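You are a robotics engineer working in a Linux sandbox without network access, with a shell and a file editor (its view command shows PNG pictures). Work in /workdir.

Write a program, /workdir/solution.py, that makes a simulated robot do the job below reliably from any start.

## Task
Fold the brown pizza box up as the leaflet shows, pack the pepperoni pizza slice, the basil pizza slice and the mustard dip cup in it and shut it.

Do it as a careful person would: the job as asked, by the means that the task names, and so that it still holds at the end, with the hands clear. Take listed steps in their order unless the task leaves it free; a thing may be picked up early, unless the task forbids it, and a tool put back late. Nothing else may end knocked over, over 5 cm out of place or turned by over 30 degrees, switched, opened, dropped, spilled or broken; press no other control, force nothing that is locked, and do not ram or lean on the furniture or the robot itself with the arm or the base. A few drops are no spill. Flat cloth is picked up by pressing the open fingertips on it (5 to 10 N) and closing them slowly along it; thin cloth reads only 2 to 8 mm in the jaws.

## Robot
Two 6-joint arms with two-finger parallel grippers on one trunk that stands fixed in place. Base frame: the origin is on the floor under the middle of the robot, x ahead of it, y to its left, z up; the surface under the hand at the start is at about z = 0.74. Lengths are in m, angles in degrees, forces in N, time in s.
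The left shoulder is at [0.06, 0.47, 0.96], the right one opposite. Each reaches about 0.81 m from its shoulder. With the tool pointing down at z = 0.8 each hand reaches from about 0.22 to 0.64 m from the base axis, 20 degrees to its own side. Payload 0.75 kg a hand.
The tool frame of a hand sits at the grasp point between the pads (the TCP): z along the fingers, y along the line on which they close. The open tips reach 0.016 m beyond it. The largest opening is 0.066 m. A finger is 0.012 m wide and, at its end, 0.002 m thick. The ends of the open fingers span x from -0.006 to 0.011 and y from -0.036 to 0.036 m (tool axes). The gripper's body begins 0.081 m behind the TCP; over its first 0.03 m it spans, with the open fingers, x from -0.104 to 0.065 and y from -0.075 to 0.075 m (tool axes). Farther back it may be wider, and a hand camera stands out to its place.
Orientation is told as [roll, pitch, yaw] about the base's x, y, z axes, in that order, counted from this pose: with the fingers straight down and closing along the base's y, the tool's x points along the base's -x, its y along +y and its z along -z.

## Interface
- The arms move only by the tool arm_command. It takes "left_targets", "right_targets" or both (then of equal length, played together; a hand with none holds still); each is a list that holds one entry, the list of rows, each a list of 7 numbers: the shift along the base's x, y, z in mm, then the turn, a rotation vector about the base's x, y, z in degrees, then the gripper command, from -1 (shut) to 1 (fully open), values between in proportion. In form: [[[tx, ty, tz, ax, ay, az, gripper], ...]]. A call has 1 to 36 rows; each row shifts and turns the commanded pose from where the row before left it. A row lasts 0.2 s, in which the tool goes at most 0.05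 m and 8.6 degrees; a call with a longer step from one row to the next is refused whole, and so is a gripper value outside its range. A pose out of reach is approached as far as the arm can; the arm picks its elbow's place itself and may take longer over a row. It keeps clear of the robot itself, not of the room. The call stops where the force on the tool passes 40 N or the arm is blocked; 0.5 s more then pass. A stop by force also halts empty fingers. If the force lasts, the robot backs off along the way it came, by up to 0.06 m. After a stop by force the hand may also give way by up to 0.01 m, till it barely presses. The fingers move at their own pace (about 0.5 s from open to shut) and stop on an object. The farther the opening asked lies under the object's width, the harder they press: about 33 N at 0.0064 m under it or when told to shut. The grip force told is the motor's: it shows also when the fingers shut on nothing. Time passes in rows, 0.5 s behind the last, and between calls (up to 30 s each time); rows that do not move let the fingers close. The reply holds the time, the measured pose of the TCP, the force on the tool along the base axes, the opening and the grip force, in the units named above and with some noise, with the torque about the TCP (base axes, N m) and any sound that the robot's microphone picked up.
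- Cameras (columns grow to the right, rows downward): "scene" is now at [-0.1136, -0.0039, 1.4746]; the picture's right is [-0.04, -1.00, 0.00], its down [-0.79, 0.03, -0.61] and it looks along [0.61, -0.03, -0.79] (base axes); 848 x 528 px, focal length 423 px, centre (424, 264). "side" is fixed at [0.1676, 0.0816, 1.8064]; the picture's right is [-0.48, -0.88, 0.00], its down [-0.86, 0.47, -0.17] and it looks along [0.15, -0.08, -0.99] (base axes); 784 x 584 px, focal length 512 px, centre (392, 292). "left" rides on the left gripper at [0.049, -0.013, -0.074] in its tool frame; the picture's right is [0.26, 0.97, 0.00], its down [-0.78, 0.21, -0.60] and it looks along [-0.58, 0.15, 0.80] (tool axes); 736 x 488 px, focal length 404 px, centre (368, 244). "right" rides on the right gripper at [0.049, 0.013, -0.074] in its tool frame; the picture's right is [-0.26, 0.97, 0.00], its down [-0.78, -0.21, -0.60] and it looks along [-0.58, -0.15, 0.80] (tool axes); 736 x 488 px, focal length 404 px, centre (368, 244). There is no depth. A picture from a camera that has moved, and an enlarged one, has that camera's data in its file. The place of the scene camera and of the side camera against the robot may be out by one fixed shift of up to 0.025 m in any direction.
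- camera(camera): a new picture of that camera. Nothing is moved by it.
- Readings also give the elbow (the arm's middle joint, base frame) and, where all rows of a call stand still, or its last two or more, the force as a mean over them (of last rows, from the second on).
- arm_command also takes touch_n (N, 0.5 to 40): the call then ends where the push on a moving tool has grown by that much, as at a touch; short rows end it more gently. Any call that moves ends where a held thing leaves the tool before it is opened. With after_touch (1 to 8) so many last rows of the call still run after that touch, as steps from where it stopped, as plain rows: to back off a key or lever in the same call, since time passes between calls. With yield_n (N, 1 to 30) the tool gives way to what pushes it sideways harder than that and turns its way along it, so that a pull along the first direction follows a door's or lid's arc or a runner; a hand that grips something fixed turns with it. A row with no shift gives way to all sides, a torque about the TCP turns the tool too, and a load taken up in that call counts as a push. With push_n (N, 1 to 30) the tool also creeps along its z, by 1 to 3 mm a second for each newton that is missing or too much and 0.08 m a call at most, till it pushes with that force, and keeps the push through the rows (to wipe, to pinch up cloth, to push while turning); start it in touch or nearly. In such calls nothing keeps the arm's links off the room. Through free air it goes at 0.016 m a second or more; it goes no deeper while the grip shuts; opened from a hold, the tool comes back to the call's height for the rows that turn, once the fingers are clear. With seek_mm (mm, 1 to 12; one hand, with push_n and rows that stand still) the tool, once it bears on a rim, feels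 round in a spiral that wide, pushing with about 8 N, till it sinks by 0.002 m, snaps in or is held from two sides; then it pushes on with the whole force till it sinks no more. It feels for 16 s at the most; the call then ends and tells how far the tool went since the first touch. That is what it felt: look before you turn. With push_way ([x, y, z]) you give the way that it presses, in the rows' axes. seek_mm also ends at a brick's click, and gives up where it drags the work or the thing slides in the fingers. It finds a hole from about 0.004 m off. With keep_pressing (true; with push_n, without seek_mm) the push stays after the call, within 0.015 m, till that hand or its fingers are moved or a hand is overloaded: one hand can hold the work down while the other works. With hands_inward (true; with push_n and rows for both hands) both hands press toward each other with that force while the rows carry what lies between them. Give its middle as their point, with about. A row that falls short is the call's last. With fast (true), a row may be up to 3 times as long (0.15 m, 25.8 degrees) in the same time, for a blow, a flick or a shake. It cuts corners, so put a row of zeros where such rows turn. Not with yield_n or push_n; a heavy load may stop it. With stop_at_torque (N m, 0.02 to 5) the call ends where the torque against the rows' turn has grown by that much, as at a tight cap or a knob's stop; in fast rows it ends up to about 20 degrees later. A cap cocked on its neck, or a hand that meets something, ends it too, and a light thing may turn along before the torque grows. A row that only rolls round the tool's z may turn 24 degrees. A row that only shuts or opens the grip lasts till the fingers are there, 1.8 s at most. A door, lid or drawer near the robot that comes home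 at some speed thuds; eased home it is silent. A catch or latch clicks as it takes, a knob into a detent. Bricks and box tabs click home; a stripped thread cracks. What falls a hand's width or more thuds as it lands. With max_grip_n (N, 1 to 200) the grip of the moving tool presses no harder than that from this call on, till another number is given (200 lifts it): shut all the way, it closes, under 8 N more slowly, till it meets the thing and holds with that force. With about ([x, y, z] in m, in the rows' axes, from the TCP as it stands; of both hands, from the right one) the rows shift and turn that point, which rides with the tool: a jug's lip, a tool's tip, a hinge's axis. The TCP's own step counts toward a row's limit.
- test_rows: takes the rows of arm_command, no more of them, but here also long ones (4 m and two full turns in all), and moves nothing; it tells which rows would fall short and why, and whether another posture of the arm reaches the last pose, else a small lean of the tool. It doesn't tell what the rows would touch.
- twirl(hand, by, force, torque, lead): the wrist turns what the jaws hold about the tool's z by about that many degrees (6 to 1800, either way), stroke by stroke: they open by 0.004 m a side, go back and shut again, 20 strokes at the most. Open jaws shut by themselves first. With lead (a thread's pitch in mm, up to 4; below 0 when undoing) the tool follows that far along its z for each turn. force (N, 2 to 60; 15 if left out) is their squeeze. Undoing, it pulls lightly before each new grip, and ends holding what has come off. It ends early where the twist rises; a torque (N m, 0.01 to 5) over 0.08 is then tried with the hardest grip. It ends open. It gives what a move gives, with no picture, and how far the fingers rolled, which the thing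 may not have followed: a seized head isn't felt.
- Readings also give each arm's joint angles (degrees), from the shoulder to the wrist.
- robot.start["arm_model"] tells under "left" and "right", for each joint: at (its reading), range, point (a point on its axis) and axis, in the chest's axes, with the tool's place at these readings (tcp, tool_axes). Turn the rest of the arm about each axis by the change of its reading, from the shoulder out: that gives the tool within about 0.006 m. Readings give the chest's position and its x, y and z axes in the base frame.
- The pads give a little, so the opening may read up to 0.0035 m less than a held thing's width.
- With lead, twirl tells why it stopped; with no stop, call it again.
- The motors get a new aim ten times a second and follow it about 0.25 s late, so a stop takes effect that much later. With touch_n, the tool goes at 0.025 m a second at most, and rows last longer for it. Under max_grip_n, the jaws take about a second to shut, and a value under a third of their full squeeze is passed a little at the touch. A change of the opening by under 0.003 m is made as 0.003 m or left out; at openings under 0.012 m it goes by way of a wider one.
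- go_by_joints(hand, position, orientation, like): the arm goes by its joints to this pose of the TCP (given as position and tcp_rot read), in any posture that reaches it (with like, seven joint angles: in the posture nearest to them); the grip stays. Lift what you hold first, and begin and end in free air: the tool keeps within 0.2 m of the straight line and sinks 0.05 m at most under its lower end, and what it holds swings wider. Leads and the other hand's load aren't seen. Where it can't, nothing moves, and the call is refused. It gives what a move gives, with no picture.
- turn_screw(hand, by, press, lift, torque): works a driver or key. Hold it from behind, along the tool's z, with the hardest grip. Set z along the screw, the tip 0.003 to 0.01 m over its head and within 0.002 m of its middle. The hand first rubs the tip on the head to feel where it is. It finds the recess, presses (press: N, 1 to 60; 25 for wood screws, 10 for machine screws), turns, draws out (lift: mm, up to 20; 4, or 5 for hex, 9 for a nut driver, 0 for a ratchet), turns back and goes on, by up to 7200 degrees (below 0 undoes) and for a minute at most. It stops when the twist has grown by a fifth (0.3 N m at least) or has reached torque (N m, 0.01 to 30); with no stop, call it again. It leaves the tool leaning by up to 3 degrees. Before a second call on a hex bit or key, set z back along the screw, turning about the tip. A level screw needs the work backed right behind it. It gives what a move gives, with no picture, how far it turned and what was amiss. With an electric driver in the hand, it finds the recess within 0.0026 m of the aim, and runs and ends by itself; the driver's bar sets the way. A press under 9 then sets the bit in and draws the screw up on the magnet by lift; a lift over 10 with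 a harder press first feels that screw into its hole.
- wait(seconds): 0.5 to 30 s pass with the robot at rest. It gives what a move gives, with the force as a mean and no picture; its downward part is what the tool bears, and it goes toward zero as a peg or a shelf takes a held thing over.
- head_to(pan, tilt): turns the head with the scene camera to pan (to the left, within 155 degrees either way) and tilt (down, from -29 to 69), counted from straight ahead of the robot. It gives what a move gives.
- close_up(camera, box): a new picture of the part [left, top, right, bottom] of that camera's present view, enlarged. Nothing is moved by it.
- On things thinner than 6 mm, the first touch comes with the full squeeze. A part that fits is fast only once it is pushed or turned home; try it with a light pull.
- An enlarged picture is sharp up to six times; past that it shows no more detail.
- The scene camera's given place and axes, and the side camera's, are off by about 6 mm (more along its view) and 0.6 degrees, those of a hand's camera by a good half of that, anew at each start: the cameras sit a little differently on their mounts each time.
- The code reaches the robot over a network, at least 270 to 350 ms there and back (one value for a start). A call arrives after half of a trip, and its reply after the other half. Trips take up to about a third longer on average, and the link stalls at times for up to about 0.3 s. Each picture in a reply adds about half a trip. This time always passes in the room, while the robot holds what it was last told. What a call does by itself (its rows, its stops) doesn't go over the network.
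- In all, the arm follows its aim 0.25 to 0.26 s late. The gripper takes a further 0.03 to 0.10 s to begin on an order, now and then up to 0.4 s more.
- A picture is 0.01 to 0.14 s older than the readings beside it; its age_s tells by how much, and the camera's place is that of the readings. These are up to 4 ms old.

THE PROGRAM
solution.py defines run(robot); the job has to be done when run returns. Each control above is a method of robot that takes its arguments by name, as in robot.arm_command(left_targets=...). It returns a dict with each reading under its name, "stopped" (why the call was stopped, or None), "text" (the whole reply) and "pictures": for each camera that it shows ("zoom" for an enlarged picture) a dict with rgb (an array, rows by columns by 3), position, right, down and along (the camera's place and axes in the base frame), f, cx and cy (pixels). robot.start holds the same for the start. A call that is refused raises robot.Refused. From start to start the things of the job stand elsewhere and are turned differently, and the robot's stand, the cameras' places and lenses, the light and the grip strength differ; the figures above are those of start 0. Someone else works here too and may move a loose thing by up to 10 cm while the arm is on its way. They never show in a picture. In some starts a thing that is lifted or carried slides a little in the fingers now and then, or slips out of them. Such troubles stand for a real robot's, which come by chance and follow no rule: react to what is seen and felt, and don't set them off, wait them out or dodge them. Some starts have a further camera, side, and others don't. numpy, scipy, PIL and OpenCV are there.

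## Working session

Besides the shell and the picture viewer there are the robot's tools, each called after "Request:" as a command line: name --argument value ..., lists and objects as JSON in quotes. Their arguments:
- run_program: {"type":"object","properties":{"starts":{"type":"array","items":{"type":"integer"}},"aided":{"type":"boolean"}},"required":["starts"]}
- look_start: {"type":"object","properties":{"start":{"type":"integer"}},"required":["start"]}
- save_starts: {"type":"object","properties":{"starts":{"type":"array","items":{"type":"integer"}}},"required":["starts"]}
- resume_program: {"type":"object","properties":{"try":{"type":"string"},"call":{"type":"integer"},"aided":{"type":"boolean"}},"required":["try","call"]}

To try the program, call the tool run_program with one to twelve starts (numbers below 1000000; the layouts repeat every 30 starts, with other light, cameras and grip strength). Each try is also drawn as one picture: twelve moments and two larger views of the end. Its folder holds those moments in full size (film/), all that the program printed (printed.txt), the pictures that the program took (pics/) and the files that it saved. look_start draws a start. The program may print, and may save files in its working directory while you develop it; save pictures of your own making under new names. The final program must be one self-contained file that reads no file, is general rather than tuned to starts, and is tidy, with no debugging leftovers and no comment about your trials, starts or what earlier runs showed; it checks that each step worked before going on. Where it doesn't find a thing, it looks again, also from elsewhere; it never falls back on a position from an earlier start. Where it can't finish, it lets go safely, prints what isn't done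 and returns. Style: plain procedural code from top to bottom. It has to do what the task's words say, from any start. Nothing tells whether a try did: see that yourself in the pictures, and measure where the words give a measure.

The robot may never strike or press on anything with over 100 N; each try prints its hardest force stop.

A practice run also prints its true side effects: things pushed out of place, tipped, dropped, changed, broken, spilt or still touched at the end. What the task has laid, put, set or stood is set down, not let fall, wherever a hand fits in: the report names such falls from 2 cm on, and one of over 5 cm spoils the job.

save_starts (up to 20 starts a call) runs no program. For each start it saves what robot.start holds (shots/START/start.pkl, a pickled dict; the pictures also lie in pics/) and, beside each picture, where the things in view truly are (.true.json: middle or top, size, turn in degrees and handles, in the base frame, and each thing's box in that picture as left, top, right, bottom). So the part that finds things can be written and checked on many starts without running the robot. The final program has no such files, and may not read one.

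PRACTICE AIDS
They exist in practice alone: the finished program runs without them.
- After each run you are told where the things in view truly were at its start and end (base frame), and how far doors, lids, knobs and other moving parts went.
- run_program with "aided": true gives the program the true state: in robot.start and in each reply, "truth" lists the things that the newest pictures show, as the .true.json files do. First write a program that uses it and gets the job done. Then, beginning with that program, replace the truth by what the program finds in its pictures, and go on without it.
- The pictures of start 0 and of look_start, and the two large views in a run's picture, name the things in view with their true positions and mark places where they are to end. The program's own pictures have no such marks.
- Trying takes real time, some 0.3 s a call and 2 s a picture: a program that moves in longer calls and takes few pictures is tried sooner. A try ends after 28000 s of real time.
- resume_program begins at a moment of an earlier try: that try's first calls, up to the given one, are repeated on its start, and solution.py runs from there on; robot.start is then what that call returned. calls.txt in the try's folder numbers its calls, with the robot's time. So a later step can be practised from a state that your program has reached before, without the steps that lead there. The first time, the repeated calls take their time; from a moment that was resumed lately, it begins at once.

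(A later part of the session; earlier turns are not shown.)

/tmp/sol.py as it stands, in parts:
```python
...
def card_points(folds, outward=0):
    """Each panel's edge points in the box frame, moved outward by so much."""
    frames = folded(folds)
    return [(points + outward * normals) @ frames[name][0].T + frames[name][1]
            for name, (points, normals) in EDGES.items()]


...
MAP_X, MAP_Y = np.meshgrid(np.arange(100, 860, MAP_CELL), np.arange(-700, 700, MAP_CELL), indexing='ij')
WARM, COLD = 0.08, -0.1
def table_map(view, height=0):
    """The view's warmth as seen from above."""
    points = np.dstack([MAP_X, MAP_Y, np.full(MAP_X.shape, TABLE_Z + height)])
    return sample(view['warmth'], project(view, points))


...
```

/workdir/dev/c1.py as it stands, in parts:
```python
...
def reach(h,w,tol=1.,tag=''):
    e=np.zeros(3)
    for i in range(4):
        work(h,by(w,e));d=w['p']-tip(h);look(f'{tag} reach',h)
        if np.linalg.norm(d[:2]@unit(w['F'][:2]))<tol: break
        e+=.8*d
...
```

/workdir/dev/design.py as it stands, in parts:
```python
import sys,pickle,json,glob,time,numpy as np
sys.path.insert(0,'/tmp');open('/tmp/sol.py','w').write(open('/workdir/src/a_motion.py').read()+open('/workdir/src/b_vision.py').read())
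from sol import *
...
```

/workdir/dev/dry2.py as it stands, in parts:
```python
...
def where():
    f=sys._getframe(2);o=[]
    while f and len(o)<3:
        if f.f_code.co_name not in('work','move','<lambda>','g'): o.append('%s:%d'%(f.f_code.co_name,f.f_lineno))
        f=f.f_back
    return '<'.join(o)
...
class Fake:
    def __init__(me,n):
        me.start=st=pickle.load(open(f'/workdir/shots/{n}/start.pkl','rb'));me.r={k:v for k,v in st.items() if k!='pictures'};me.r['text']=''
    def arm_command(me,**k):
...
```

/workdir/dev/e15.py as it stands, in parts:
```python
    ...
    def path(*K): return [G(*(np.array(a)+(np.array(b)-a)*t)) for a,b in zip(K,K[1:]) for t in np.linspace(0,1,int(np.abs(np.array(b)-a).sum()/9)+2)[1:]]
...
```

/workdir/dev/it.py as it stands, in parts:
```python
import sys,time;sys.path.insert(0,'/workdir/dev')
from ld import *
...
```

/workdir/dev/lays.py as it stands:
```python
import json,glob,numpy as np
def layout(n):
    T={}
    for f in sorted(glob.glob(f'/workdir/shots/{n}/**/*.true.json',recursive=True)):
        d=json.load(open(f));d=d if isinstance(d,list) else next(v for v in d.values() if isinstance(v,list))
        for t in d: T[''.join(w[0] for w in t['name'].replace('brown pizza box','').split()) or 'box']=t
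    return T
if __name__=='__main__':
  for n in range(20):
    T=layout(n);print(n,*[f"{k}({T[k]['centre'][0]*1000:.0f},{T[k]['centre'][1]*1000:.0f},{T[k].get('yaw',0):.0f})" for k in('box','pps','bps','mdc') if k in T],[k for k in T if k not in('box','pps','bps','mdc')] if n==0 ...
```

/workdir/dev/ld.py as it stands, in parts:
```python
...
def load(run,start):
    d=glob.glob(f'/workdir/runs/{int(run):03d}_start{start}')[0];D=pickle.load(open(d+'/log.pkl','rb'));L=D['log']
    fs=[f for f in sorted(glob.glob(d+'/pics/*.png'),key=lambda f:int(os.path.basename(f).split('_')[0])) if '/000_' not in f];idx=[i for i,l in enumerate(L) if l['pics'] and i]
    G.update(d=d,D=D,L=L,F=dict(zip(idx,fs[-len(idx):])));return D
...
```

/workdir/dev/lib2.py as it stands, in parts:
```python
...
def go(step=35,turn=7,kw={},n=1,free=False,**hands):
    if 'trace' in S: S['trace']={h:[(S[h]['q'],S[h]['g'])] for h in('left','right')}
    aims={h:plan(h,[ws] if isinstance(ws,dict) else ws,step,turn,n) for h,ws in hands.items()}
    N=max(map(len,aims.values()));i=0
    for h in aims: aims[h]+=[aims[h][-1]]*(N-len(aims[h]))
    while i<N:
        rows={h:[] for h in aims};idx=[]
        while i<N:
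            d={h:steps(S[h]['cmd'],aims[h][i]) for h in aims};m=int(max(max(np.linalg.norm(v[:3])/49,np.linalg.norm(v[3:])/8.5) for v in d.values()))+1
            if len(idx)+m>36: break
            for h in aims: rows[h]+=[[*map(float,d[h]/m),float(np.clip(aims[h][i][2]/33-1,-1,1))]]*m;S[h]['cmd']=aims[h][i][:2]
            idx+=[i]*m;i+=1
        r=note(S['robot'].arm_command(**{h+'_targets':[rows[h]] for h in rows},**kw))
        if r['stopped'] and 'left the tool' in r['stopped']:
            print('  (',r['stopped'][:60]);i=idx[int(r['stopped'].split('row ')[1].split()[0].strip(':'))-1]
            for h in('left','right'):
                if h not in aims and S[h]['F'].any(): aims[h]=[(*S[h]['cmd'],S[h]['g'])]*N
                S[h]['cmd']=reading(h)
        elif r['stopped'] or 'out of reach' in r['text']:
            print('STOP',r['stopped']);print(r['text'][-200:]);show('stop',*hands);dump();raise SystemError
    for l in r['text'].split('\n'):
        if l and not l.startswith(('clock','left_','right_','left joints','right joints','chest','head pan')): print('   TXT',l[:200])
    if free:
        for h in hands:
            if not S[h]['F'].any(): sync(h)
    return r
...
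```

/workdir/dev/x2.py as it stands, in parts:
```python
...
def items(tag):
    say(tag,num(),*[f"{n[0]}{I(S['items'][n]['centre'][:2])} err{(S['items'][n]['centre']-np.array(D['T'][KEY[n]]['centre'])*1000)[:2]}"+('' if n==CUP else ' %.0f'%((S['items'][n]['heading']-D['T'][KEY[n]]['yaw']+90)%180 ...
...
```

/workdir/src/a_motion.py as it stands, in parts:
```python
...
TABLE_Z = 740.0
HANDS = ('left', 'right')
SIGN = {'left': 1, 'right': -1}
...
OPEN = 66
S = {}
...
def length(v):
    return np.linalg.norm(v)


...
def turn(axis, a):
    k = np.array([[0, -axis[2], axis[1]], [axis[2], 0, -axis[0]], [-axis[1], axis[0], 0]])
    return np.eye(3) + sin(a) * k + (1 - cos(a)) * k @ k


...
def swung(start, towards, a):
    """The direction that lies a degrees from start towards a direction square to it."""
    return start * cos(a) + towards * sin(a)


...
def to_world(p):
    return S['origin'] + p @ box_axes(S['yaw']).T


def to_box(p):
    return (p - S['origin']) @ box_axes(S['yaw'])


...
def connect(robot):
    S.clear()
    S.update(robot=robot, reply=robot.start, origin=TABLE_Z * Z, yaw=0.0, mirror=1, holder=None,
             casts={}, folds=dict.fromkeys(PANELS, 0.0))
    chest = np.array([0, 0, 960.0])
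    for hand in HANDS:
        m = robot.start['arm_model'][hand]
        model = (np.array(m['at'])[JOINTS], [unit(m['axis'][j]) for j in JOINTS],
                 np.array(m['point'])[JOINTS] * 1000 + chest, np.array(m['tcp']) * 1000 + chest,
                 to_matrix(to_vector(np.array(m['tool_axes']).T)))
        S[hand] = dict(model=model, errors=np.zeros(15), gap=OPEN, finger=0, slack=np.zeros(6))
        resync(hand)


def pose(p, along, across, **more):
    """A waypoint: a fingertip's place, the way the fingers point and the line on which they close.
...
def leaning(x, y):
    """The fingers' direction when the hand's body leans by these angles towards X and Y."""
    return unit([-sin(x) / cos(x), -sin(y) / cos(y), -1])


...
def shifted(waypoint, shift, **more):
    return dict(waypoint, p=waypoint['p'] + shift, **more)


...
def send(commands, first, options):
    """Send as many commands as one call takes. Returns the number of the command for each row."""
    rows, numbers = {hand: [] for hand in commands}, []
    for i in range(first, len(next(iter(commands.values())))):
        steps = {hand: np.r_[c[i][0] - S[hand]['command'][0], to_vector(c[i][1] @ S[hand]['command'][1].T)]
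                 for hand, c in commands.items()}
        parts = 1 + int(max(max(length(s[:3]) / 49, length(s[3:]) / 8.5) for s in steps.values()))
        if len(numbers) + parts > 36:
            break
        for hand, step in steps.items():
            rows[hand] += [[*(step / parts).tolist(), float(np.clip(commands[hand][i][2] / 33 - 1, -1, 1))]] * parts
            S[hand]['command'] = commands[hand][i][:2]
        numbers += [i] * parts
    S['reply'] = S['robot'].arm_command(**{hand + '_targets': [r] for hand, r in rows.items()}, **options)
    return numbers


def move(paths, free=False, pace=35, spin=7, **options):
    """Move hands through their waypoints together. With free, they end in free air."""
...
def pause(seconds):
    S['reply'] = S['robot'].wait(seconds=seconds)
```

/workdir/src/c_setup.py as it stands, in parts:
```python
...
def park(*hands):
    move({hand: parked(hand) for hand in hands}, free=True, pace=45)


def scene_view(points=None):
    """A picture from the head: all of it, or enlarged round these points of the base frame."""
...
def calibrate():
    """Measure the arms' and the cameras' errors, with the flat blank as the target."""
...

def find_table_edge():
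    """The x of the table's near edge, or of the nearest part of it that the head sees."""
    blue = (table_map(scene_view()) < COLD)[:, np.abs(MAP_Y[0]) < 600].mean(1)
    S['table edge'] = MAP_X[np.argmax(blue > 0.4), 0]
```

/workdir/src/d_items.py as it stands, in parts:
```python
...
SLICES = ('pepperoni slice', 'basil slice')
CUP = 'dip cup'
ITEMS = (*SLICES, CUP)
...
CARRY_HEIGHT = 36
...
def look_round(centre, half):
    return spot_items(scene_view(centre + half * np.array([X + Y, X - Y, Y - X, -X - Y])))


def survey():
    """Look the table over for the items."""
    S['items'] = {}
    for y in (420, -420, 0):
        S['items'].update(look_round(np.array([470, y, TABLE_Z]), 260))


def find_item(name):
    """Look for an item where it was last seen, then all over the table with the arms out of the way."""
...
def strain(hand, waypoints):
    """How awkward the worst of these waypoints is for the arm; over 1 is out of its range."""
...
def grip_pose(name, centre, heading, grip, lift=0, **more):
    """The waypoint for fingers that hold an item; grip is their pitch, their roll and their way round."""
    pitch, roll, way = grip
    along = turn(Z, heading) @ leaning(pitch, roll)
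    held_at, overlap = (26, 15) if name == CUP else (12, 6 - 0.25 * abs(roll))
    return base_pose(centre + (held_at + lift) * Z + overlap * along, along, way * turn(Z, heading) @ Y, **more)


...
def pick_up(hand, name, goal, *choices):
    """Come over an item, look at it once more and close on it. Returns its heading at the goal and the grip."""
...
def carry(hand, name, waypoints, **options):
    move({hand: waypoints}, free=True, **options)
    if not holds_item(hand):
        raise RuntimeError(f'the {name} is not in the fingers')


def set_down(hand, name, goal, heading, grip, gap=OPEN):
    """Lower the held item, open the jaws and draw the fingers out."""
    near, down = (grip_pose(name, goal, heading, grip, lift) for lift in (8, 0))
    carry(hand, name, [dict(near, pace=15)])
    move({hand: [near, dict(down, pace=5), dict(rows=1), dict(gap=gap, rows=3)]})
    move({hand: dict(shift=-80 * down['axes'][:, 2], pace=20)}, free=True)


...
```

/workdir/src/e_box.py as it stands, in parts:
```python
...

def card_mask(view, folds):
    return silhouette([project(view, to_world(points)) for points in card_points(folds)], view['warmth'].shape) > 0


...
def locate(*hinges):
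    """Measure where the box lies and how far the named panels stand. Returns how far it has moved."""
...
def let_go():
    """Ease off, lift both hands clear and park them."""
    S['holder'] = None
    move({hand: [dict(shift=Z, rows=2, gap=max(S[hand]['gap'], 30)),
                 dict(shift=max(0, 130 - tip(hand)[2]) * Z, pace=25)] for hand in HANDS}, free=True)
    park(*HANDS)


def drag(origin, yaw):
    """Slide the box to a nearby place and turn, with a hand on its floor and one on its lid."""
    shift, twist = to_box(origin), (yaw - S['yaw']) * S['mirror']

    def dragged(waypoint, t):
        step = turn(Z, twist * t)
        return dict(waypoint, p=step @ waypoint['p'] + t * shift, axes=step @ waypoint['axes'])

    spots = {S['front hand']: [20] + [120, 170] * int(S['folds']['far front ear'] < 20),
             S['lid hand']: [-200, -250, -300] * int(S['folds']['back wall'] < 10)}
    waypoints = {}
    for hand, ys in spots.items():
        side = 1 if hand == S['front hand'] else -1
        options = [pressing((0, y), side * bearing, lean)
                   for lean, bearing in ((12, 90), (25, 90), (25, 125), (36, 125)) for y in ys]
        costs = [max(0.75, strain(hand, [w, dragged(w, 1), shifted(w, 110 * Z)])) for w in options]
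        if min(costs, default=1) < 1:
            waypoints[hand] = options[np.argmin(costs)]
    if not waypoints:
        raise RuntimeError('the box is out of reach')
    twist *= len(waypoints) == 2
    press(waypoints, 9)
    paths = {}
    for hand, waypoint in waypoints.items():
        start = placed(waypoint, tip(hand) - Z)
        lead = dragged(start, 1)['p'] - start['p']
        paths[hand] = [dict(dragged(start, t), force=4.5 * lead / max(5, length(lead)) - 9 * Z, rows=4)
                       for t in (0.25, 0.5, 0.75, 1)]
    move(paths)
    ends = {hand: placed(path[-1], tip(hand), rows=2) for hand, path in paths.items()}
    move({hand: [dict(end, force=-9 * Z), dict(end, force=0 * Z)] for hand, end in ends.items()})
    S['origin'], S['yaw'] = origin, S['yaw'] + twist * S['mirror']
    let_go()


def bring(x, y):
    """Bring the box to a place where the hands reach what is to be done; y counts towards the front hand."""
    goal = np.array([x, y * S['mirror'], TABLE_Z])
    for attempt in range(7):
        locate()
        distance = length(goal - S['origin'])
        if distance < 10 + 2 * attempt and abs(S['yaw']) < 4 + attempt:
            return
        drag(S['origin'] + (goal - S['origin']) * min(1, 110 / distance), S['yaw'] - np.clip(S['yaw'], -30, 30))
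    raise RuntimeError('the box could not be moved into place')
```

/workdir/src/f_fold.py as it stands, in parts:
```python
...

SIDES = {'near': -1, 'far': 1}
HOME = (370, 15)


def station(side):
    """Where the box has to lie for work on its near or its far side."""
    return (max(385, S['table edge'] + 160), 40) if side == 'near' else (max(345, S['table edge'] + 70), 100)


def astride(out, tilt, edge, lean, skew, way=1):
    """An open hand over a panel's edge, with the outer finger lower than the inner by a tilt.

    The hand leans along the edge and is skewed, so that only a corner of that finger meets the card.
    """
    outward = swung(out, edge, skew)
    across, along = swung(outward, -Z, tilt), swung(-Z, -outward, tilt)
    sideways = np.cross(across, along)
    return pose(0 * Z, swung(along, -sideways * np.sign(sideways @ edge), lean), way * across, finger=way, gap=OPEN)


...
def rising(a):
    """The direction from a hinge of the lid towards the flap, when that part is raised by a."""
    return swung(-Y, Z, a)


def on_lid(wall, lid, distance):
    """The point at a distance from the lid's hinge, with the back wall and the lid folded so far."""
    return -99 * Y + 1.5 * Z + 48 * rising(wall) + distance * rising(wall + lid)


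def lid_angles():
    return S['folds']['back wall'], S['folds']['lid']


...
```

View /tmp/m.png

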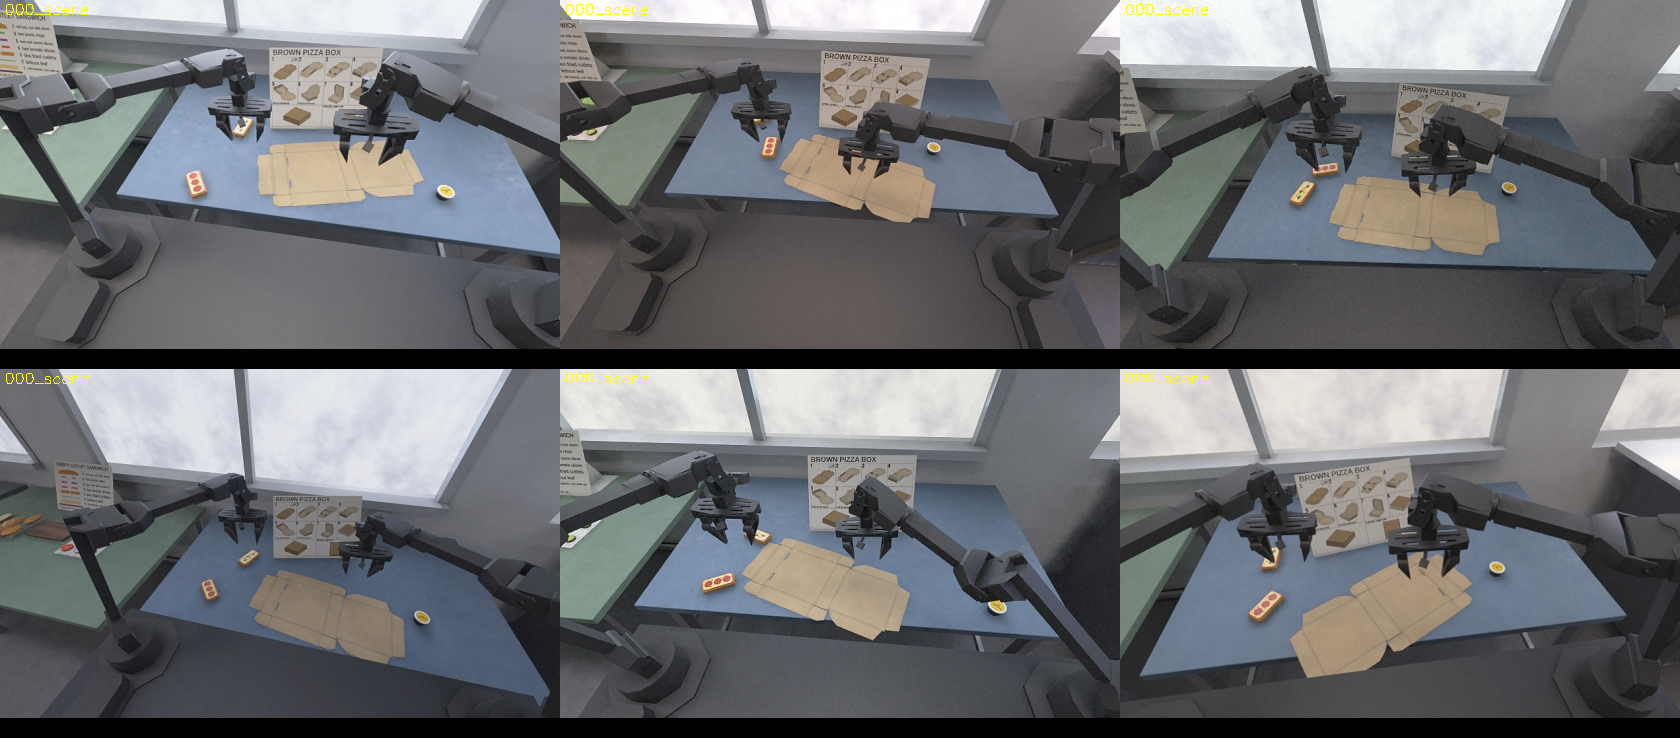

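```bash
cd /workdir; python3 - <<'E'
s=open('src/c_setup.py').read()
a=s.index('def find_table_edge')
s=s[:a]+'''def find_table():
    """The x of the table's near edge, or of the nearest part that the head sees, and the y of its two ends."""
    table = table_map(scene_view()) < COLD
    S['table edge'] = MAP_X[np.argmax(table[:, np.abs(MAP_Y[0]) < 600].mean(1) > 0.4), 0]
    across = table[(MAP_X[:, 0] > S['table edge']) & (MAP_X[:, 0] < 560)].mean(0) > 0.6
    S['table ends'] = MAP_Y[0, across][[0, -1]]


'''
open('src/c_setup.py','w').write(s)
s=open('src/d_items.py').read()
s+='''

def item_outline(name, centre):
    """Points round an item's base, were it to lie at this centre."""
    corners = np.array([(x, y, 0) for x in (-1, -0.5, 0, 0.5, 1) for y in (-1, 1)]) * [26 if name == CUP else 52.5, 26, 0]
    return centre + corners @ turn(Z, S['items'][name]['heading']).T


def distance_between(points, area):
    hull = cv2.convexHull(np.float32(area)[:, :2].copy())
    return min(-cv2.pointPolygonTest(hull, (float(x), float(y)), True) for x, y, _ in points)


def free_place(name, side, area):
    """A place for an item on one side of the table, with room round it and outside an area."""
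    def merit(place):
        outline = item_outline(name, place)
        room = min(distance_between(outline, area), outline[:, 0].min() - S['table edge'],
                   outline[:, 1].min() - S['table ends'][0], S['table ends'][1] - outline[:, 1].max(),
                   *[distance_between(outline, item_outline(other, item['centre'])) - 10
                     for other, item in S['items'].items() if other != name])
        return min(room, 45) - length(place - S['items'][name]['centre']) / 50

    return max((np.array([x, side * y, TABLE_Z]) for x in range(340, 561, 20) for y in range(380, 561, 20)), key=merit)


def clear_away(name, area):
    """Have the nearer hand lay an item clear of an area, unless it lies so and within easy reach."""
    for _ in range(8):
        centre = find_item(name)['centre']
        hand = HANDS[int(centre[1] < 0)]
        easy = length(centre[:2] - [60, 470 * SIGN[hand]]) < 545 and abs(centre[1]) > 250
        if easy and distance_between(item_outline(name, centre), area) > 20:
            return
        try_to(shift_item, hand, name, free_place(name, SIGN[hand], area))
    raise LookupError(f'the {name} could not be laid aside')


def fetch(name, area):
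    """Bring an item to the front hand's side; from the other side it is handed on by way of the middle."""
    for _ in range(8):
        y = find_item(name)['centre'][1] * S['mirror']
        if y > 250:
            return clear_away(name, area)
        if y < -50:
            try_to(shift_item, S['lid hand'], name, np.array([max(350, S['origin'][0] - 60), 0, TABLE_Z + 3]))
        else:
            try_to(shift_item, S['front hand'], name, free_place(name, S['mirror'], area))
    raise LookupError(f'the {name} could not be fetched')


'''
open('src/d_items.py','w').write(s)
s=open('src/e_box.py').read()
s=s.replace('''        costs = [max(0.75, strain(hand, [w, dragged(w, 1), shifted(w, 110 * Z)])) for w in options]
''','''        costs = [max(0.75, strain(hand, [w, dragged(w, 1), shifted(w, 110 * Z)]))
                 + (to_world(w['p'])[0] < S['table edge'] + 40) for w in options]
''')
s=s.replace('''    twist *= len(waypoints) == 2
''','''    twist *= len(waypoints) == 2
    corners = np.concatenate(card_points(S['folds']), 1)[0]
    swept = to_world(np.r_[corners, corners @ turn(Z, twist).T + shift])
    for name, item in list(S['items'].items()):
        if name not in S['packed'] and distance_between(item_outline(name, item['centre']), swept) < 15:
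            clear_away(name, np.r_[swept, work_area()])
''')
s=s.replace('''def card_mask(''','''SIDES = {'near': -1, 'far': 1}
HOME = (370, 15)


def station(side):
    """Where the box has to lie for work on its near or its far side; y counts towards the front hand."""
    return (max(385, S['table edge'] + 160), 40) if side == 'near' else (max(345, S['table edge'] + 70), 100)


def work_area():
    """The corners of the part of the table that the card and the fingers use while folding."""
    return np.array([(x + dx, (y + dy) * S['mirror'], TABLE_Z) for x, y in (station('near'), station('far'), HOME)
                     for dx, dy in ((-150, 215), (150, 215), (-150, -340), (150, -340), (-70, -410), (70, -410))])


def card_mask(''')
s=s.replace('''def drag(''','''def try_to(step, *arguments):
    """Do a step and pass on its verdict; where it goes wrong, say why and clear the hands."""
    try:
        return step(*arguments)
    except (RuntimeError, S['robot'].Refused) as trouble:
        print(f'Starting this step again: {trouble}.')
        let_go()


def drag(''')
s=s.replace('''    """Bring the box to a place where the hands reach what is to be done; y counts towards the front hand."""''','''    """Bring the box to a place where the hands reach what is to be done."""''')
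open('src/e_box.py','w').write(s)
s=open('src/f_fold.py').read()
a=s.index("SIDES = ");b=s.index('def astride')
s=s[:a]+s[b:]
open('src/f_fold.py','w').write(s)
s=open('src/a_motion.py').read()
s=s.replace("casts={}, folds","casts={}, packed=[], folds")
open('src/a_motion.py','w').write(s)
E
cat > src/g_pack.py <<'E'
# ---------------------------------------------------------------- packing and shutting

PLACES = {SLICES[0]: np.array([34, 24, 3.0]), SLICES[1]: np.array([-34, 24, 3.0]), CUP: np.array([0, -58, 3.0])}


def is_packed(name):
    """Whether an item is seen to lie on the floor of the box, about at its place."""
    found = look_round(to_world(PLACES[name]), 130)
    return name in found and np.abs(to_box(found[name]['centre']) - PLACES[name]).max() < 15


def pack(name):
    """Carry an item low to the front wall, lift it over and set it down in its place."""
    hand = S['front hand']
    bring(*HOME)
    inside = np.abs(to_box(find_item(name)['centre'])).max() < 100
    if not inside:
        fetch(name, work_area())
    heading, grip = pick_up(hand, name, to_world(PLACES[name]), [S['yaw'] + 90, S['yaw'] - 90], (0, 15), (0,))
    gate = PLACES[name] * [1, 0, 0] + 175 * Y
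    if not inside:
        carry(hand, name, [grip_pose(name, to_world(gate), heading, grip, CARRY_HEIGHT)])
    if locate() > 10:
        set_down(hand, name, S['items'][name]['centre'], heading, grip)
        raise RuntimeError('the box has moved')
    over = grip_pose(name, to_world(PLACES[name]), heading, grip, CARRY_HEIGHT if inside else 56)
    carry(hand, name, [over] if inside else [grip_pose(name, to_world(gate), heading, grip, 59), over])
    set_down(hand, name, to_world(PLACES[name]), heading, grip, 59)
    let_go()
    if is_packed(name):
        S['packed'].append(name)
    return name in S['packed']


def shut():
    """Bring the lid over with one hand, and tuck its flap in and press it home with the other."""
    front, rear = S['front hand'], S['lid hand']
    bring(*HOME)
    anchor = pose([0, 103, 30], leaning(0, 42), Y, finger=-1, gap=4)
    move({front: [shifted(anchor, 25 * Y + 90 * Z), shifted(anchor, 15 * Y)]}, free=True)
    if locate('back wall', 'lid') > 10:
        raise RuntimeError('the box has moved')
    move({front: [shifted(anchor, 15 * Y), dict(anchor, pace=5)]}, free=True)
    wall, lid = lid_angles()

    def behind(wall, lid, distance, clear=0, force=0, **more):
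        normal = rising(wall + lid + 90)
        return pose(on_lid(wall, lid, distance) - (clear + 2) * normal, leaning(0, -np.interp(wall + lid, [110, 150], [50, 34])),
                    Y, finger=1, force=force * normal, **more)

    def on_top(lid, distance, lean=33, clear=0, force=(0, 0), **more):
        normal = rising(180 + lid)
        return pose(on_lid(90, lid, distance) - (clear + 2) * normal, swung(normal, -rising(90 + lid), lean), Y,
                    finger=-1, gap=44, force=np.array([0, *force]), **more)

    start = behind(wall, lid, 175, 28, gap=OPEN)
    move({rear: [shifted(start, 60 * (Z - Y)), shifted(start, -20 * Y), start]}, free=True)
    move({rear: [behind(wall, lid, 172, 8), behind(wall + 12, lid + 4, 165), behind(wall + 26, lid + 7, 140), behind(72, 26, 100),
                 behind(82, 28, 70), behind(90, 33, 55, 0, 1), behind(90, 45, 50, 0, 2), behind(90, 55, 48, 0, 2.5, rows=3),
                 behind(90, 63, 48, 0, 3, rows=3), behind(90, 63, 48, 0, 3, gap=52, rows=3)]}, pace=12)
    move({front: [shifted(anchor, 30 * Y), shifted(anchor, 45 * Y + 130 * Z), on_top(63, 166, clear=45)]}, free=True)
    move({front: [on_top(63, 166, clear=5), on_top(68, 166), on_top(75, 166, force=(0, -1))]}, pace=10)
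    move({front: [on_top(*stage, force=force, rows=4) for *stage, force in (
        (75, 155, (-2, -1)), (75, 146, (-4, -1)), (78, 146, (-4, -1)), (81, 146, (-4, -1.5)),
        (82, 153, 20, (-1, -2)), (84, 156, 5, (0, -2)), (90, 156, -5, (0, -2)), (92, 156, -8, (0, -4)))]})
    pause(12)
    move({rear: [dict(rows=2), dict(shift=10 * Z - 15 * Y, pace=5), dict(shift=80 * Z - 60 * Y)]}, free=True)
    move({front: [dict(rows=2), dict(shift=20 * Z, pace=4)]}, free=True)
    let_go()
    pause(5)
    S['folds'].update({'back wall': 90, 'lid': 90, 'flap': 90})
    locate('lid')
    return S['folds']['lid'] > 86


E
cat > src/h_run.py <<'E'
# ---------------------------------------------------------------- the job

def look_about():
    calibrate()
    find_table()
    survey()
    return True


def make_room():
    """Lay the blank square before the robot, and the items on the front hand's side of it."""
    bring(*station('near'))
    for name in ITEMS:
        if find_item(name)['centre'][1] * S['mirror'] > 0:
            clear_away(name, work_area())
    for name in ITEMS:
        fetch(name, work_area())
    return True


STEPS = [
    ('find the blank and the items', look_about),
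    ('make room for the folding', make_room),
    *[(f'fold the {side} side wall', fold_side, side) for side in ('near', 'far')],
    *[(f'fold the {side} {end} ear', fold_ear, side, end) for end in ('front', 'back') for side in ('far', 'near')],
    ('fold and lock the front wall', fold_front),
    ('raise the back wall', fold_back),
    *[(f'fold the {side} wing of the lid', fold_wing, side) for side in ('far', 'near')],
    ('fold the flap of the lid', fold_flap),
    *[(f'pack the {name}', pack, name) for name in ITEMS],
    ('shut the box', shut),
]


def run(robot):
    connect(robot)
    for number, (_, step, *arguments) in enumerate(STEPS):
        try:
            if not any(try_to(step, *arguments) for _ in range(5)):
                raise LookupError('a step failed every time')
        except (LookupError, RuntimeError, robot.Refused) as trouble:
            print(f'Giving up, as {trouble}. Not done:', '; '.join(name for name, *_ in STEPS[number:]))
            return
    print('The box is folded, packed and shut.')


E
cat > src/x_dev.py <<'E'
# ======== development hooks
import pickle, copy, time, traceback, base64, zlib, builtins
np.set_printoptions(suppress=True, precision=1, linewidth=220)
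D = dict(log=[], T={}, fresh=[], n0=0, out=open('out.txt', 'w'), ck={})
def say(*a): D['out'].write(' '.join(map(str, a)) + '\n'); D['out'].flush()
def print(*a): say('  >>', num(), *a)
def I(v): return '(' + ' '.join('%.0f' % x for x in v) + ')'
def short(n): return ''.join(w[0] for w in n.replace('brown pizza box', '').replace('lid left','L').replace('lid right','R').split()) or 'box'
def snap():
    s = {k: copy.deepcopy(v) for k, v in S.items() if k not in ('robot', 'reply', 'scene')}
    if 'scene' in S: s['scene'] = {k: (v if k not in ('rgb', 'warmth') else v.shape) for k, v in S['scene'].items()}
    return s
def record(name, k, r):
    D['fresh'] = []
    for t in r.get('truth', []): D['T'][short(t['name'])] = t; D['fresh'].append(short(t['name']))
    D['log'].append(dict(name=name, k={a: b for a, b in k.items() if 'targets' not in a}, r={a: b for a, b in r.items() if a not in ('pictures', 'text')},
                         at='<'.join('%s:%d' % (f.name, f.lineno) for f in traceback.extract_stack()[::-1] if f.name not in ('record', '<lambda>', 'send', 'move', 'work'))[:70],
                         tips={h: (S[h]['finger'], S[h]['q'].copy(), S[h]['force'].copy()) for h in HANDS if h in S and 'q' in S[h]},
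                         pics={c: {a: b for a, b in p.items() if a != 'rgb'} for c, p in (r.get('pictures') or {}).items()}, S=snap() if r.get('pictures') else None))
    for l in r.get('text', '').split('\n') if name in ('arm_command', 'wait') else ():
        if l and not l.startswith(('clock', 'left_', 'right_', 'left joints', 'right joints', 'chest', 'head pan')): say('   TXT', num(), D['log'][-1]['at'].split('<')[0], l[:64])
    return r
def num(): return '#%d' % (len(D['log']) - 1 + D['n0'])
class Proxy:
    def __init__(me, robot): me.robot = robot; me.start = record('start', {}, robot.start); me.Refused = getattr(robot, 'Refused', OSError)
    def __getattr__(me, name): return lambda **k: record(name, k, getattr(me.robot, name)(**k))
def dump(): pickle.dump({k: v for k, v in D.items() if k != 'out'}, open('log.pkl', 'wb'))
def angles(): return ' '.join('%s=%.0f' % (k, t['now']) for k, t in D['T'].items() if abs(t.get('now', 0)) > 2 and abs(t['now'] - D.setdefault('shown', {}).get(k, 0)) > 1.5 and not D['shown'].update({k: t['now']}))
def boxerr():
    b = D['T'].get('box')
    if not b or 'floor0' not in D: return ''
    return 'err%s %.1f' % (I((S['origin'] - np.array(b['centre']) * 1000 - D['floor0'][0])[:2]), (S['yaw'] - b['yaw'] - D['floor0'][1] + 90) % 180 - 90)
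def restore(robot, blob):
    n, s, reply, extra = pickle.loads(zlib.decompress(base64.b64decode(blob))); D['n0'] = n; D.update(extra)
    S.clear(); S.update(s); S.update(robot=robot, reply=reply); S['scene']['warmth'] = np.zeros(S['scene']['warmth'])
FIRST, LAST, BLOB = 0, 99, None
def run(robot):
    robot = Proxy(robot)
    try:
        restore(robot, BLOB) if BLOB else connect(robot)
        for number, (name, step, *arguments) in list(enumerate(STEPS))[FIRST:LAST + 1]:
            D['ck'][number] = (len(D['log']) - 1 + D['n0'], snap(), {k: v for k, v in S['reply'].items() if k not in ('pictures', 'truth', 'text')}, {k: copy.deepcopy(D[k]) for k in ('T', 'floor0', 'shown') if k in D})
            for k in range(TRIES):
                f0 = dict(S['folds']); ok = try_to(step, *arguments)
                if number == 0 and 'box' in D['T']: D['floor0'] = (S['origin'] - np.array(D['T']['box']['centre']) * 1000, S['yaw'] - D['T']['box']['yaw'])
                say(number, name.replace('fold the ', '')[:18], 'ok' if ok else 'FAIL', num(), '%.0fs' % S['reply']['clock'], I([*S['origin'][:2], S['yaw']]), boxerr(),
                    '| seen', *['%s=%.0f' % (short(n), a) for n, a in S['folds'].items() if abs(a - f0[n]) > 2], '| true', angles())
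                if ok: break
            else: break
    except Exception: say(traceback.format_exc()[-700:])
    say('END', num(), S['reply']['clock']); dump()
TRIES = 3
E
cat > mkr <<'E'
#!/usr/bin/env python3
# mkr RUN START STEP [LAST] [extra.py]: build a solution that resumes at a step
import sys,glob,pickle,zlib,base64,subprocess
run,start,step=map(int,sys.argv[1:4]);last=int(sys.argv[4]) if len(sys.argv)>4 else 99
d=glob.glob(f'/workdir/runs/{run:03d}_start{start}*')[0];ck=pickle.load(open(d+'/log.pkl','rb'))['ck'][step]
open('/tmp/res.py','w').write(f"FIRST,LAST,BLOB={step},{last},{base64.b64encode(zlib.compress(pickle.dumps(ck)))!r}\n")
subprocess.run(['/workdir/mk','/tmp/res.py',*sys.argv[5:]]);print('try',d.split('/')[-1],'call',ck[0])
E
chmod +x mkr; python3 - <<'E'
import sys;sys.path.insert(0,'/workdir/dev')
from lays import *
for n in(0,3): print({k:t['name'].replace('brown pizza box','') for k,t in layout(n).items()})
E
cat > dev/dry3.py <<'E'
# dry run of all steps with perception stubbed: dry3.py START [edge] [dx dy dyaw]
import sys;sys.path.insert(0,'/workdir/dev')
from dry2 import *
from lays import layout
a=[v for v in sys.argv[1:] if v!='-v'];n=int(a[0]);T=layout(n);edge=int(a[1]) if len(a)>1 else 230;off=np.array(list(map(float,a[2:5])) or [0,0,0])
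r=Fake(n);r.Refused=OSError;s.connect(r);s.print=print;b=T['box'];m=1 if abs(b['yaw'])>90 else -1
S.update(mirror=m,origin=np.array([*np.array(b['centre'][:2])*1000,740]),yaw=(b['yaw']+90)%180-90.);S['front hand'],S['lid hand']=s.HANDS[::m];S['table edge']=edge;S['table ends']=(-640,600)
S['items']={k:dict(centre=np.array([*np.array(T[v]['centre'][:2])*1000,740]),heading=T[v]['yaw']*(k!=s.CUP)) for k,v in zip(s.ITEMS,('pps','bps','mdc'))}
s.locate=lambda *h:0;s.find_item=lambda n:S['items'][n];s.holds_item=lambda h:True;s.is_packed=lambda n:True
_b=s.bring
def bring(x,y): _b(x+off[0],y+off[1]);S['origin']=np.array([x+off[0],(y+off[1])*m,740]);S['yaw']=off[2]
if off.any(): s.bring=bring
_s=s.set_down
def sd(h,n,g,hd,grip,*a): _s(h,n,g,hd,grip,*a);print('    laid',n,h,s.I(S['items'][n]['centre'][:2]),s.I(g[:2]),grip);S['items'][n]['heading']=hd*(n!=s.CUP)
s.set_down=sd;s.park(*s.HANDS)
import time
for name,step,*args in s.STEPS[1:int(os.environ.get('LAST',99))+1]:
    t=time.process_time();ok=step(*args)
    if 'Q' not in os.environ: print('==',name,'%.0f s'%S['reply']['clock'],ST['calls'])
E
./mk; time python3 dev/dry3.py 0
```

```text
{'box': '', 'pps': 'pepperoni pizza slice', 'i': ' inside', 'bps': 'basil pizza slice', 'mdc': 'mustard dip cup', 'rbe': ' right back ear', 'bw': ' back wall', 'rlw': ' right lid wing', 'rs': ' right side', 'l': ' lid', 'lbe': ' left back ear', 'iw': ' inner wall', 'wt': ' wall top', 'fw': ' front wall', 'llw': ' left lid wing', 'lf': ' lid flap'}
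{'box': '', 'pps': 'pepperoni pizza slice', 'i': ' inside', 'bps': 'basil pizza slice', 'mdc': 'mustard dip cup', 'rlw': ' right lid wing', 'l': ' lid', 'lf': ' lid flap', 'lbe': ' left back ear', 'ls': ' left side', 'bw': ' back wall', 'rbe': ' right back ear', 'llw': ' left lid wing', 'lfe': ' left front ear', 'fw': ' front wall', 'wt': ' wall top'}
    laid pepperoni slice left (351 388) (560 400) (0, 0, 1)
    laid dip cup right (506 -392) (350 0) (0, 0, 1)
    laid dip cup left (350 0) (340 480) (0, 0, 1)
== make room for the folding 90 s 37
engage:986<fold_side:1020<<module>:18 LOW 0
engage:988<fold_side:1020<<module>:18 LOW 0
== fold the near side wall 147 s 53
== fold the far side wall 225 s 75
== fold the far front ear 256 s 83
== fold the near front ear 308 s 97
== fold the far back ear 359 s 111
== fold the near back ear 390 s 119
let_go:902<fold_front:1116<<module>:18 HANDS 4 row 8/10
park:496<let_go:904<fold_front:1116 HANDS 4 row 0/21
== fold and lock the front wall 458 s 142
fold_back:1168<<module>:18 HANDS 4 row 14/15
fold_back:1170<<module>:18 HANDS 4 row 0/16
== raise the back wall 527 s 158
== fold the far wing of the lid 564 s 166
== fold the near wing of the lid 603 s 174
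== fold the flap of the lid 640 s 182
    laid pepperoni slice left (560 400) (404 39) (0, 0, 1)
== pack the pepperoni slice 667 s 194
    laid basil slice left (444 413) (336 39) (0, 0, -1)
== pack the basil slice 693 s 206
    laid dip cup left (340 480) (370 -43) (15, 0, -1)
== pack the dip cup 721 s 218
== shut the box 773 s 229
real	0m10.971s
user	0m11.105s
sys	0m0.044s
```

```bash
cd /workdir; grep -n "def run" -A12 dev/e13.py; grep -n "def W" -A6 dev/lib2.py; grep -n "def plan" -A26 dev/lib2.py | grep -n -i "flip\|keep\|\[-1" ; for d in runs/0{38..48}_*; do if grep -q "^up #" $d/printed.txt 2>/dev/null; then echo $d; grep -h "^up #\|^rest #\|^held #" $d/printed.txt | cut -c1-220 | head -4; fi; done
```

```text
22:def run(robot):
23-    S['n0']=231
24-    init(robot);cam('scene');reframe()
25-    hold('left',[0,25],lean(0,29),12,90);reframe()
26-    wing('right',1)
27-    wing('right',-1)
28-    let('left',90);look('end');cam('scene');zoom('scene',[0,-80,80],250);print('=== wings',len(LOG)-1+S['n0'])
29-    dump()
59:def W(p,z,y,f=0,g=None,**k):
60-    z=unit(z);y=unit(np.array(y)-z*(z@y));return dict(p=np.array(p,float),R=np.c_[np.cross(y,z),y,z],f=f,g=g,**k)
61-def lean(x,y): return unit([-np.tan(np.radians(x)),-np.tan(np.radians(y)),-1])
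62-def tipoff(f,g): return np.array([2.5,f*(g/2+1),16])
63-def solve(h,p,R,q):
64-    q,e=ik(h,p-CAL[h][1],R,q+CAL[h][0]);return q-CAL[h][0],e
65-def plan(h,ws,step,turn,n):
8:72-            if not w.get('keep') and abs(b-q0[5])+9*max(0,abs(b)-150)<abs(a-q0[5])+9*max(0,abs(a)-150): R=R*[-1,-1,1];f=-f;a=b
27:91-    for h in aims: aims[h]+=[aims[h][-1]]*(N-len(aims[h]))
```

```bash
cd /workdir; grep -l "^up #" runs/*/printed.txt; f=$(grep -l "^up #" runs/*/printed.txt | tail -1); head -8 $f | cut -c1-230; ls $(dirname $f) $(dirname $f)/pics | head -30; head -5 $(dirname $f)/calls.txt | cut -c1-200
```

```text
dirname: missing operand
Try 'dirname --help' for more information.
dirname: missing operand
Try 'dirname --help' for more information.
ls: cannot access '/pics': No such file or directory
dirname: missing operand
Try 'dirname --help' for more information.
head: cannot open '/calls.txt' for reading: No such file or directory
```

```bash
cd /workdir; ls runs | tr '\n' ' '; echo; for f in $(grep -l "up #" runs/*/printed.txt runs/*/*.txt 2>/dev/null | sort -u); do echo $f; done; grep -rl "rear(" dev runs 2>/dev/null | head; ls runs/040*
```

```text
002_start0 003_start0 004_start0 005_start0 006_start0 007_start0 008_start0 009_start0 009_start1 010_start0 011_start0 012_start0 013_start0 014_start0 015_start0 016_start0 017_start0 018_start0 019_start0 020_start0 021_start0 022_start0 023_start0 024_start0 025_start0 026_start0 027_start0 028_start0 029_start0 030_start0 031_start0 032_start0 033_start0 034_start0 035_start0 036_start0 037_start0 038_start0 039_start0 040_start0 041_start0 042_start0 043_start0 044_start0 045_start0 046_start0 047_start0 048_start0 049_start0 050_start0 051_start0 052_start0 053_start0 053_start10 053_start3 053_start8 054_start1 054_start10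 054_start13 054_start5 054_start7 054_start8 
runs/010_start0/out.txt
runs/014_start0/out.txt
runs/041_start0/out.txt
runs/046_start0/out.txt
runs/054_start1/out.txt
runs/054_start13/out.txt
runs/054_start5/out.txt
runs/054_start7/out.txt
runs/054_start8/out.txt
dev/e14.py
runs/047_start0/solution.py
runs/046_start0/solution.py
runs/048_start0/solution.py
calls.txt
film
film.png
log.pkl
out.txt
pics
printed.txt
solution.py
```

```bash
cd /workdir; grep -n "^def run" -A7 runs/046_start0/solution.py; head -6 runs/046_start0/out.txt | cut -c1-250; grep -n "^def run" -A7 runs/047_start0/solution.py | head -9; sed -n 1,14p runs/044_start0/out.txt | cut -c1-200
```

```text
273:def run(robot):
274-    S['n0']=231
275-    init(robot);cam('scene');reframe()
276-    hold('left',[0,35],lean(0,29),14,90);reframe()
277-    slide(385,20);rear('right');print('=== rear',len(LOG)-1+S['n0'])
278-    flap('right');print('=== flap',len(LOG)-1+S['n0'])
279-    wing('right',1)
280-    wing('right',-1)
held #236 l [ 2.6 33.3  6. ] lag(3 -2 1) F(-2 5 20) w66 bw=31 fw=89 iw=90 lbe=86 lfe=90 ls=90 l=10 lf=1 rbe=87 rs=89 wt=89 box(0 0 1) 0 t0
at [379.  15. 740.]
slid #239 l [ 3.5 39.4  6.4] lag(-2 -1 1) F(3 -3 9) w66 bw=30 l=9 rbe=86 box(0 0 1) -0 t0
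up #243 r [  0.9  40.4 211.9] lag(1 5 1) F(-6 -10 2) w30 bw=90 lbe=90 l=37 lf=26 box(1 4 1) 1 t0
rest #247 r [  -3.8 -277.7  255.9] lag(0 0 0) F(-0 1 -3) w30 bw=41 lbe=86 l=17 lf=13 rbe=87 box(2 4 1) 1 t0
=== rear 247
273:def run(robot):
274-    init(robot);restore();cam('scene');reframe();S.update(hold='left',N=14)
275-    wing('right',1);print('=== wing',len(LOG)-1+S['n0'])
276-    wing('right',-1);print('=== wing',len(LOG)-1+S['n0'])
277-    flap('right');print('=== flap',len(LOG)-1+S['n0'])
278-    flap2('right');print('=== flap',len(LOG)-1+S['n0'])
279-    cam('scene');zoom('scene',[0,-80,80],250)
280-    dump()
seat #181 l [-0.1 94.9 51. ] lag(-0 -1 0) F(1 -2 25) w66 fw=90 iw=90 lbe?=86 lfe=90 ls=90 rbe=86 rfe=90 rs=89 wt=89 box(0 0 2) -0 t0
seated #183 l [-0.7 95.7 89. ] lag(0 0 0) F(1 -1 -2) w66 fw=89 box(-1 -0 2) -0 t0
held #187 l [ 2.2 23.9  6.1] lag(2 -1 1) F(-2 2 15) w66  box(0 0 1) -0 t0
in #191 r [   0.8 -378.9   -0.9] lag(1 -3 0) F(-5 -9 11) w66  box(0 -1 1) -0 t0
prised #193 r [   1.2 -348.6  120.1] lag(0 2 0) F(-1 -5 -2) w66 l=17 lf=2 box(0 -1 1) -0 t0
free #195 r [   1.4 -385.    46.2] lag(1 1 -1) F(1 0 1) w66 l=1 lf=1 box(0 -1 1) -0 t0
in #198 r [   3.  -377.8   -0.8] lag(3 -2 0) F(-3 -9 7) w66  box(0 -1 1) -0 t0
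prised #200 r [   3.9 -346.8  120.5] lag(1 3 1) F(1 -4 -2) w66 l=18 lf=2 box(1 -2 1) -0 t0
free #202 r [   3.9 -384.2   46.1] lag(1 1 -1) F(1 1 2) w66 l=3 lf=1 box(1 -2 1) -0 t0
in #205 r [  -1.8 -380.    -0.9] lag(-2 -5 0) F(-8 -11 14) w66 l=2 box(1 -2 1) -0 t0
prised #207 r [  -2.4 -344.3  119.7] lag(-1 8 -0) F(1 -1 -3) w66 l=17 lf=2 box(1 -2 1) -0 t0
free #209 r [  -1.8 -385.6   46.7] lag(-0 1 -0) F(1 0 2) w66 l=3 lf=1 box(1 -2 1) -0 t0
in #212 r [   1.7 -376.5   -0.5] lag(2 -1 0) F(-3 -8 3) w66 l=2 box(1 -2 1) -0 t0
prised #214 r [   2.2 -341.3  120.5] lag(0 7 0) F(1 -1 -3) w66 l=19 lf=2 box(1 -2 1) 1 t0
```

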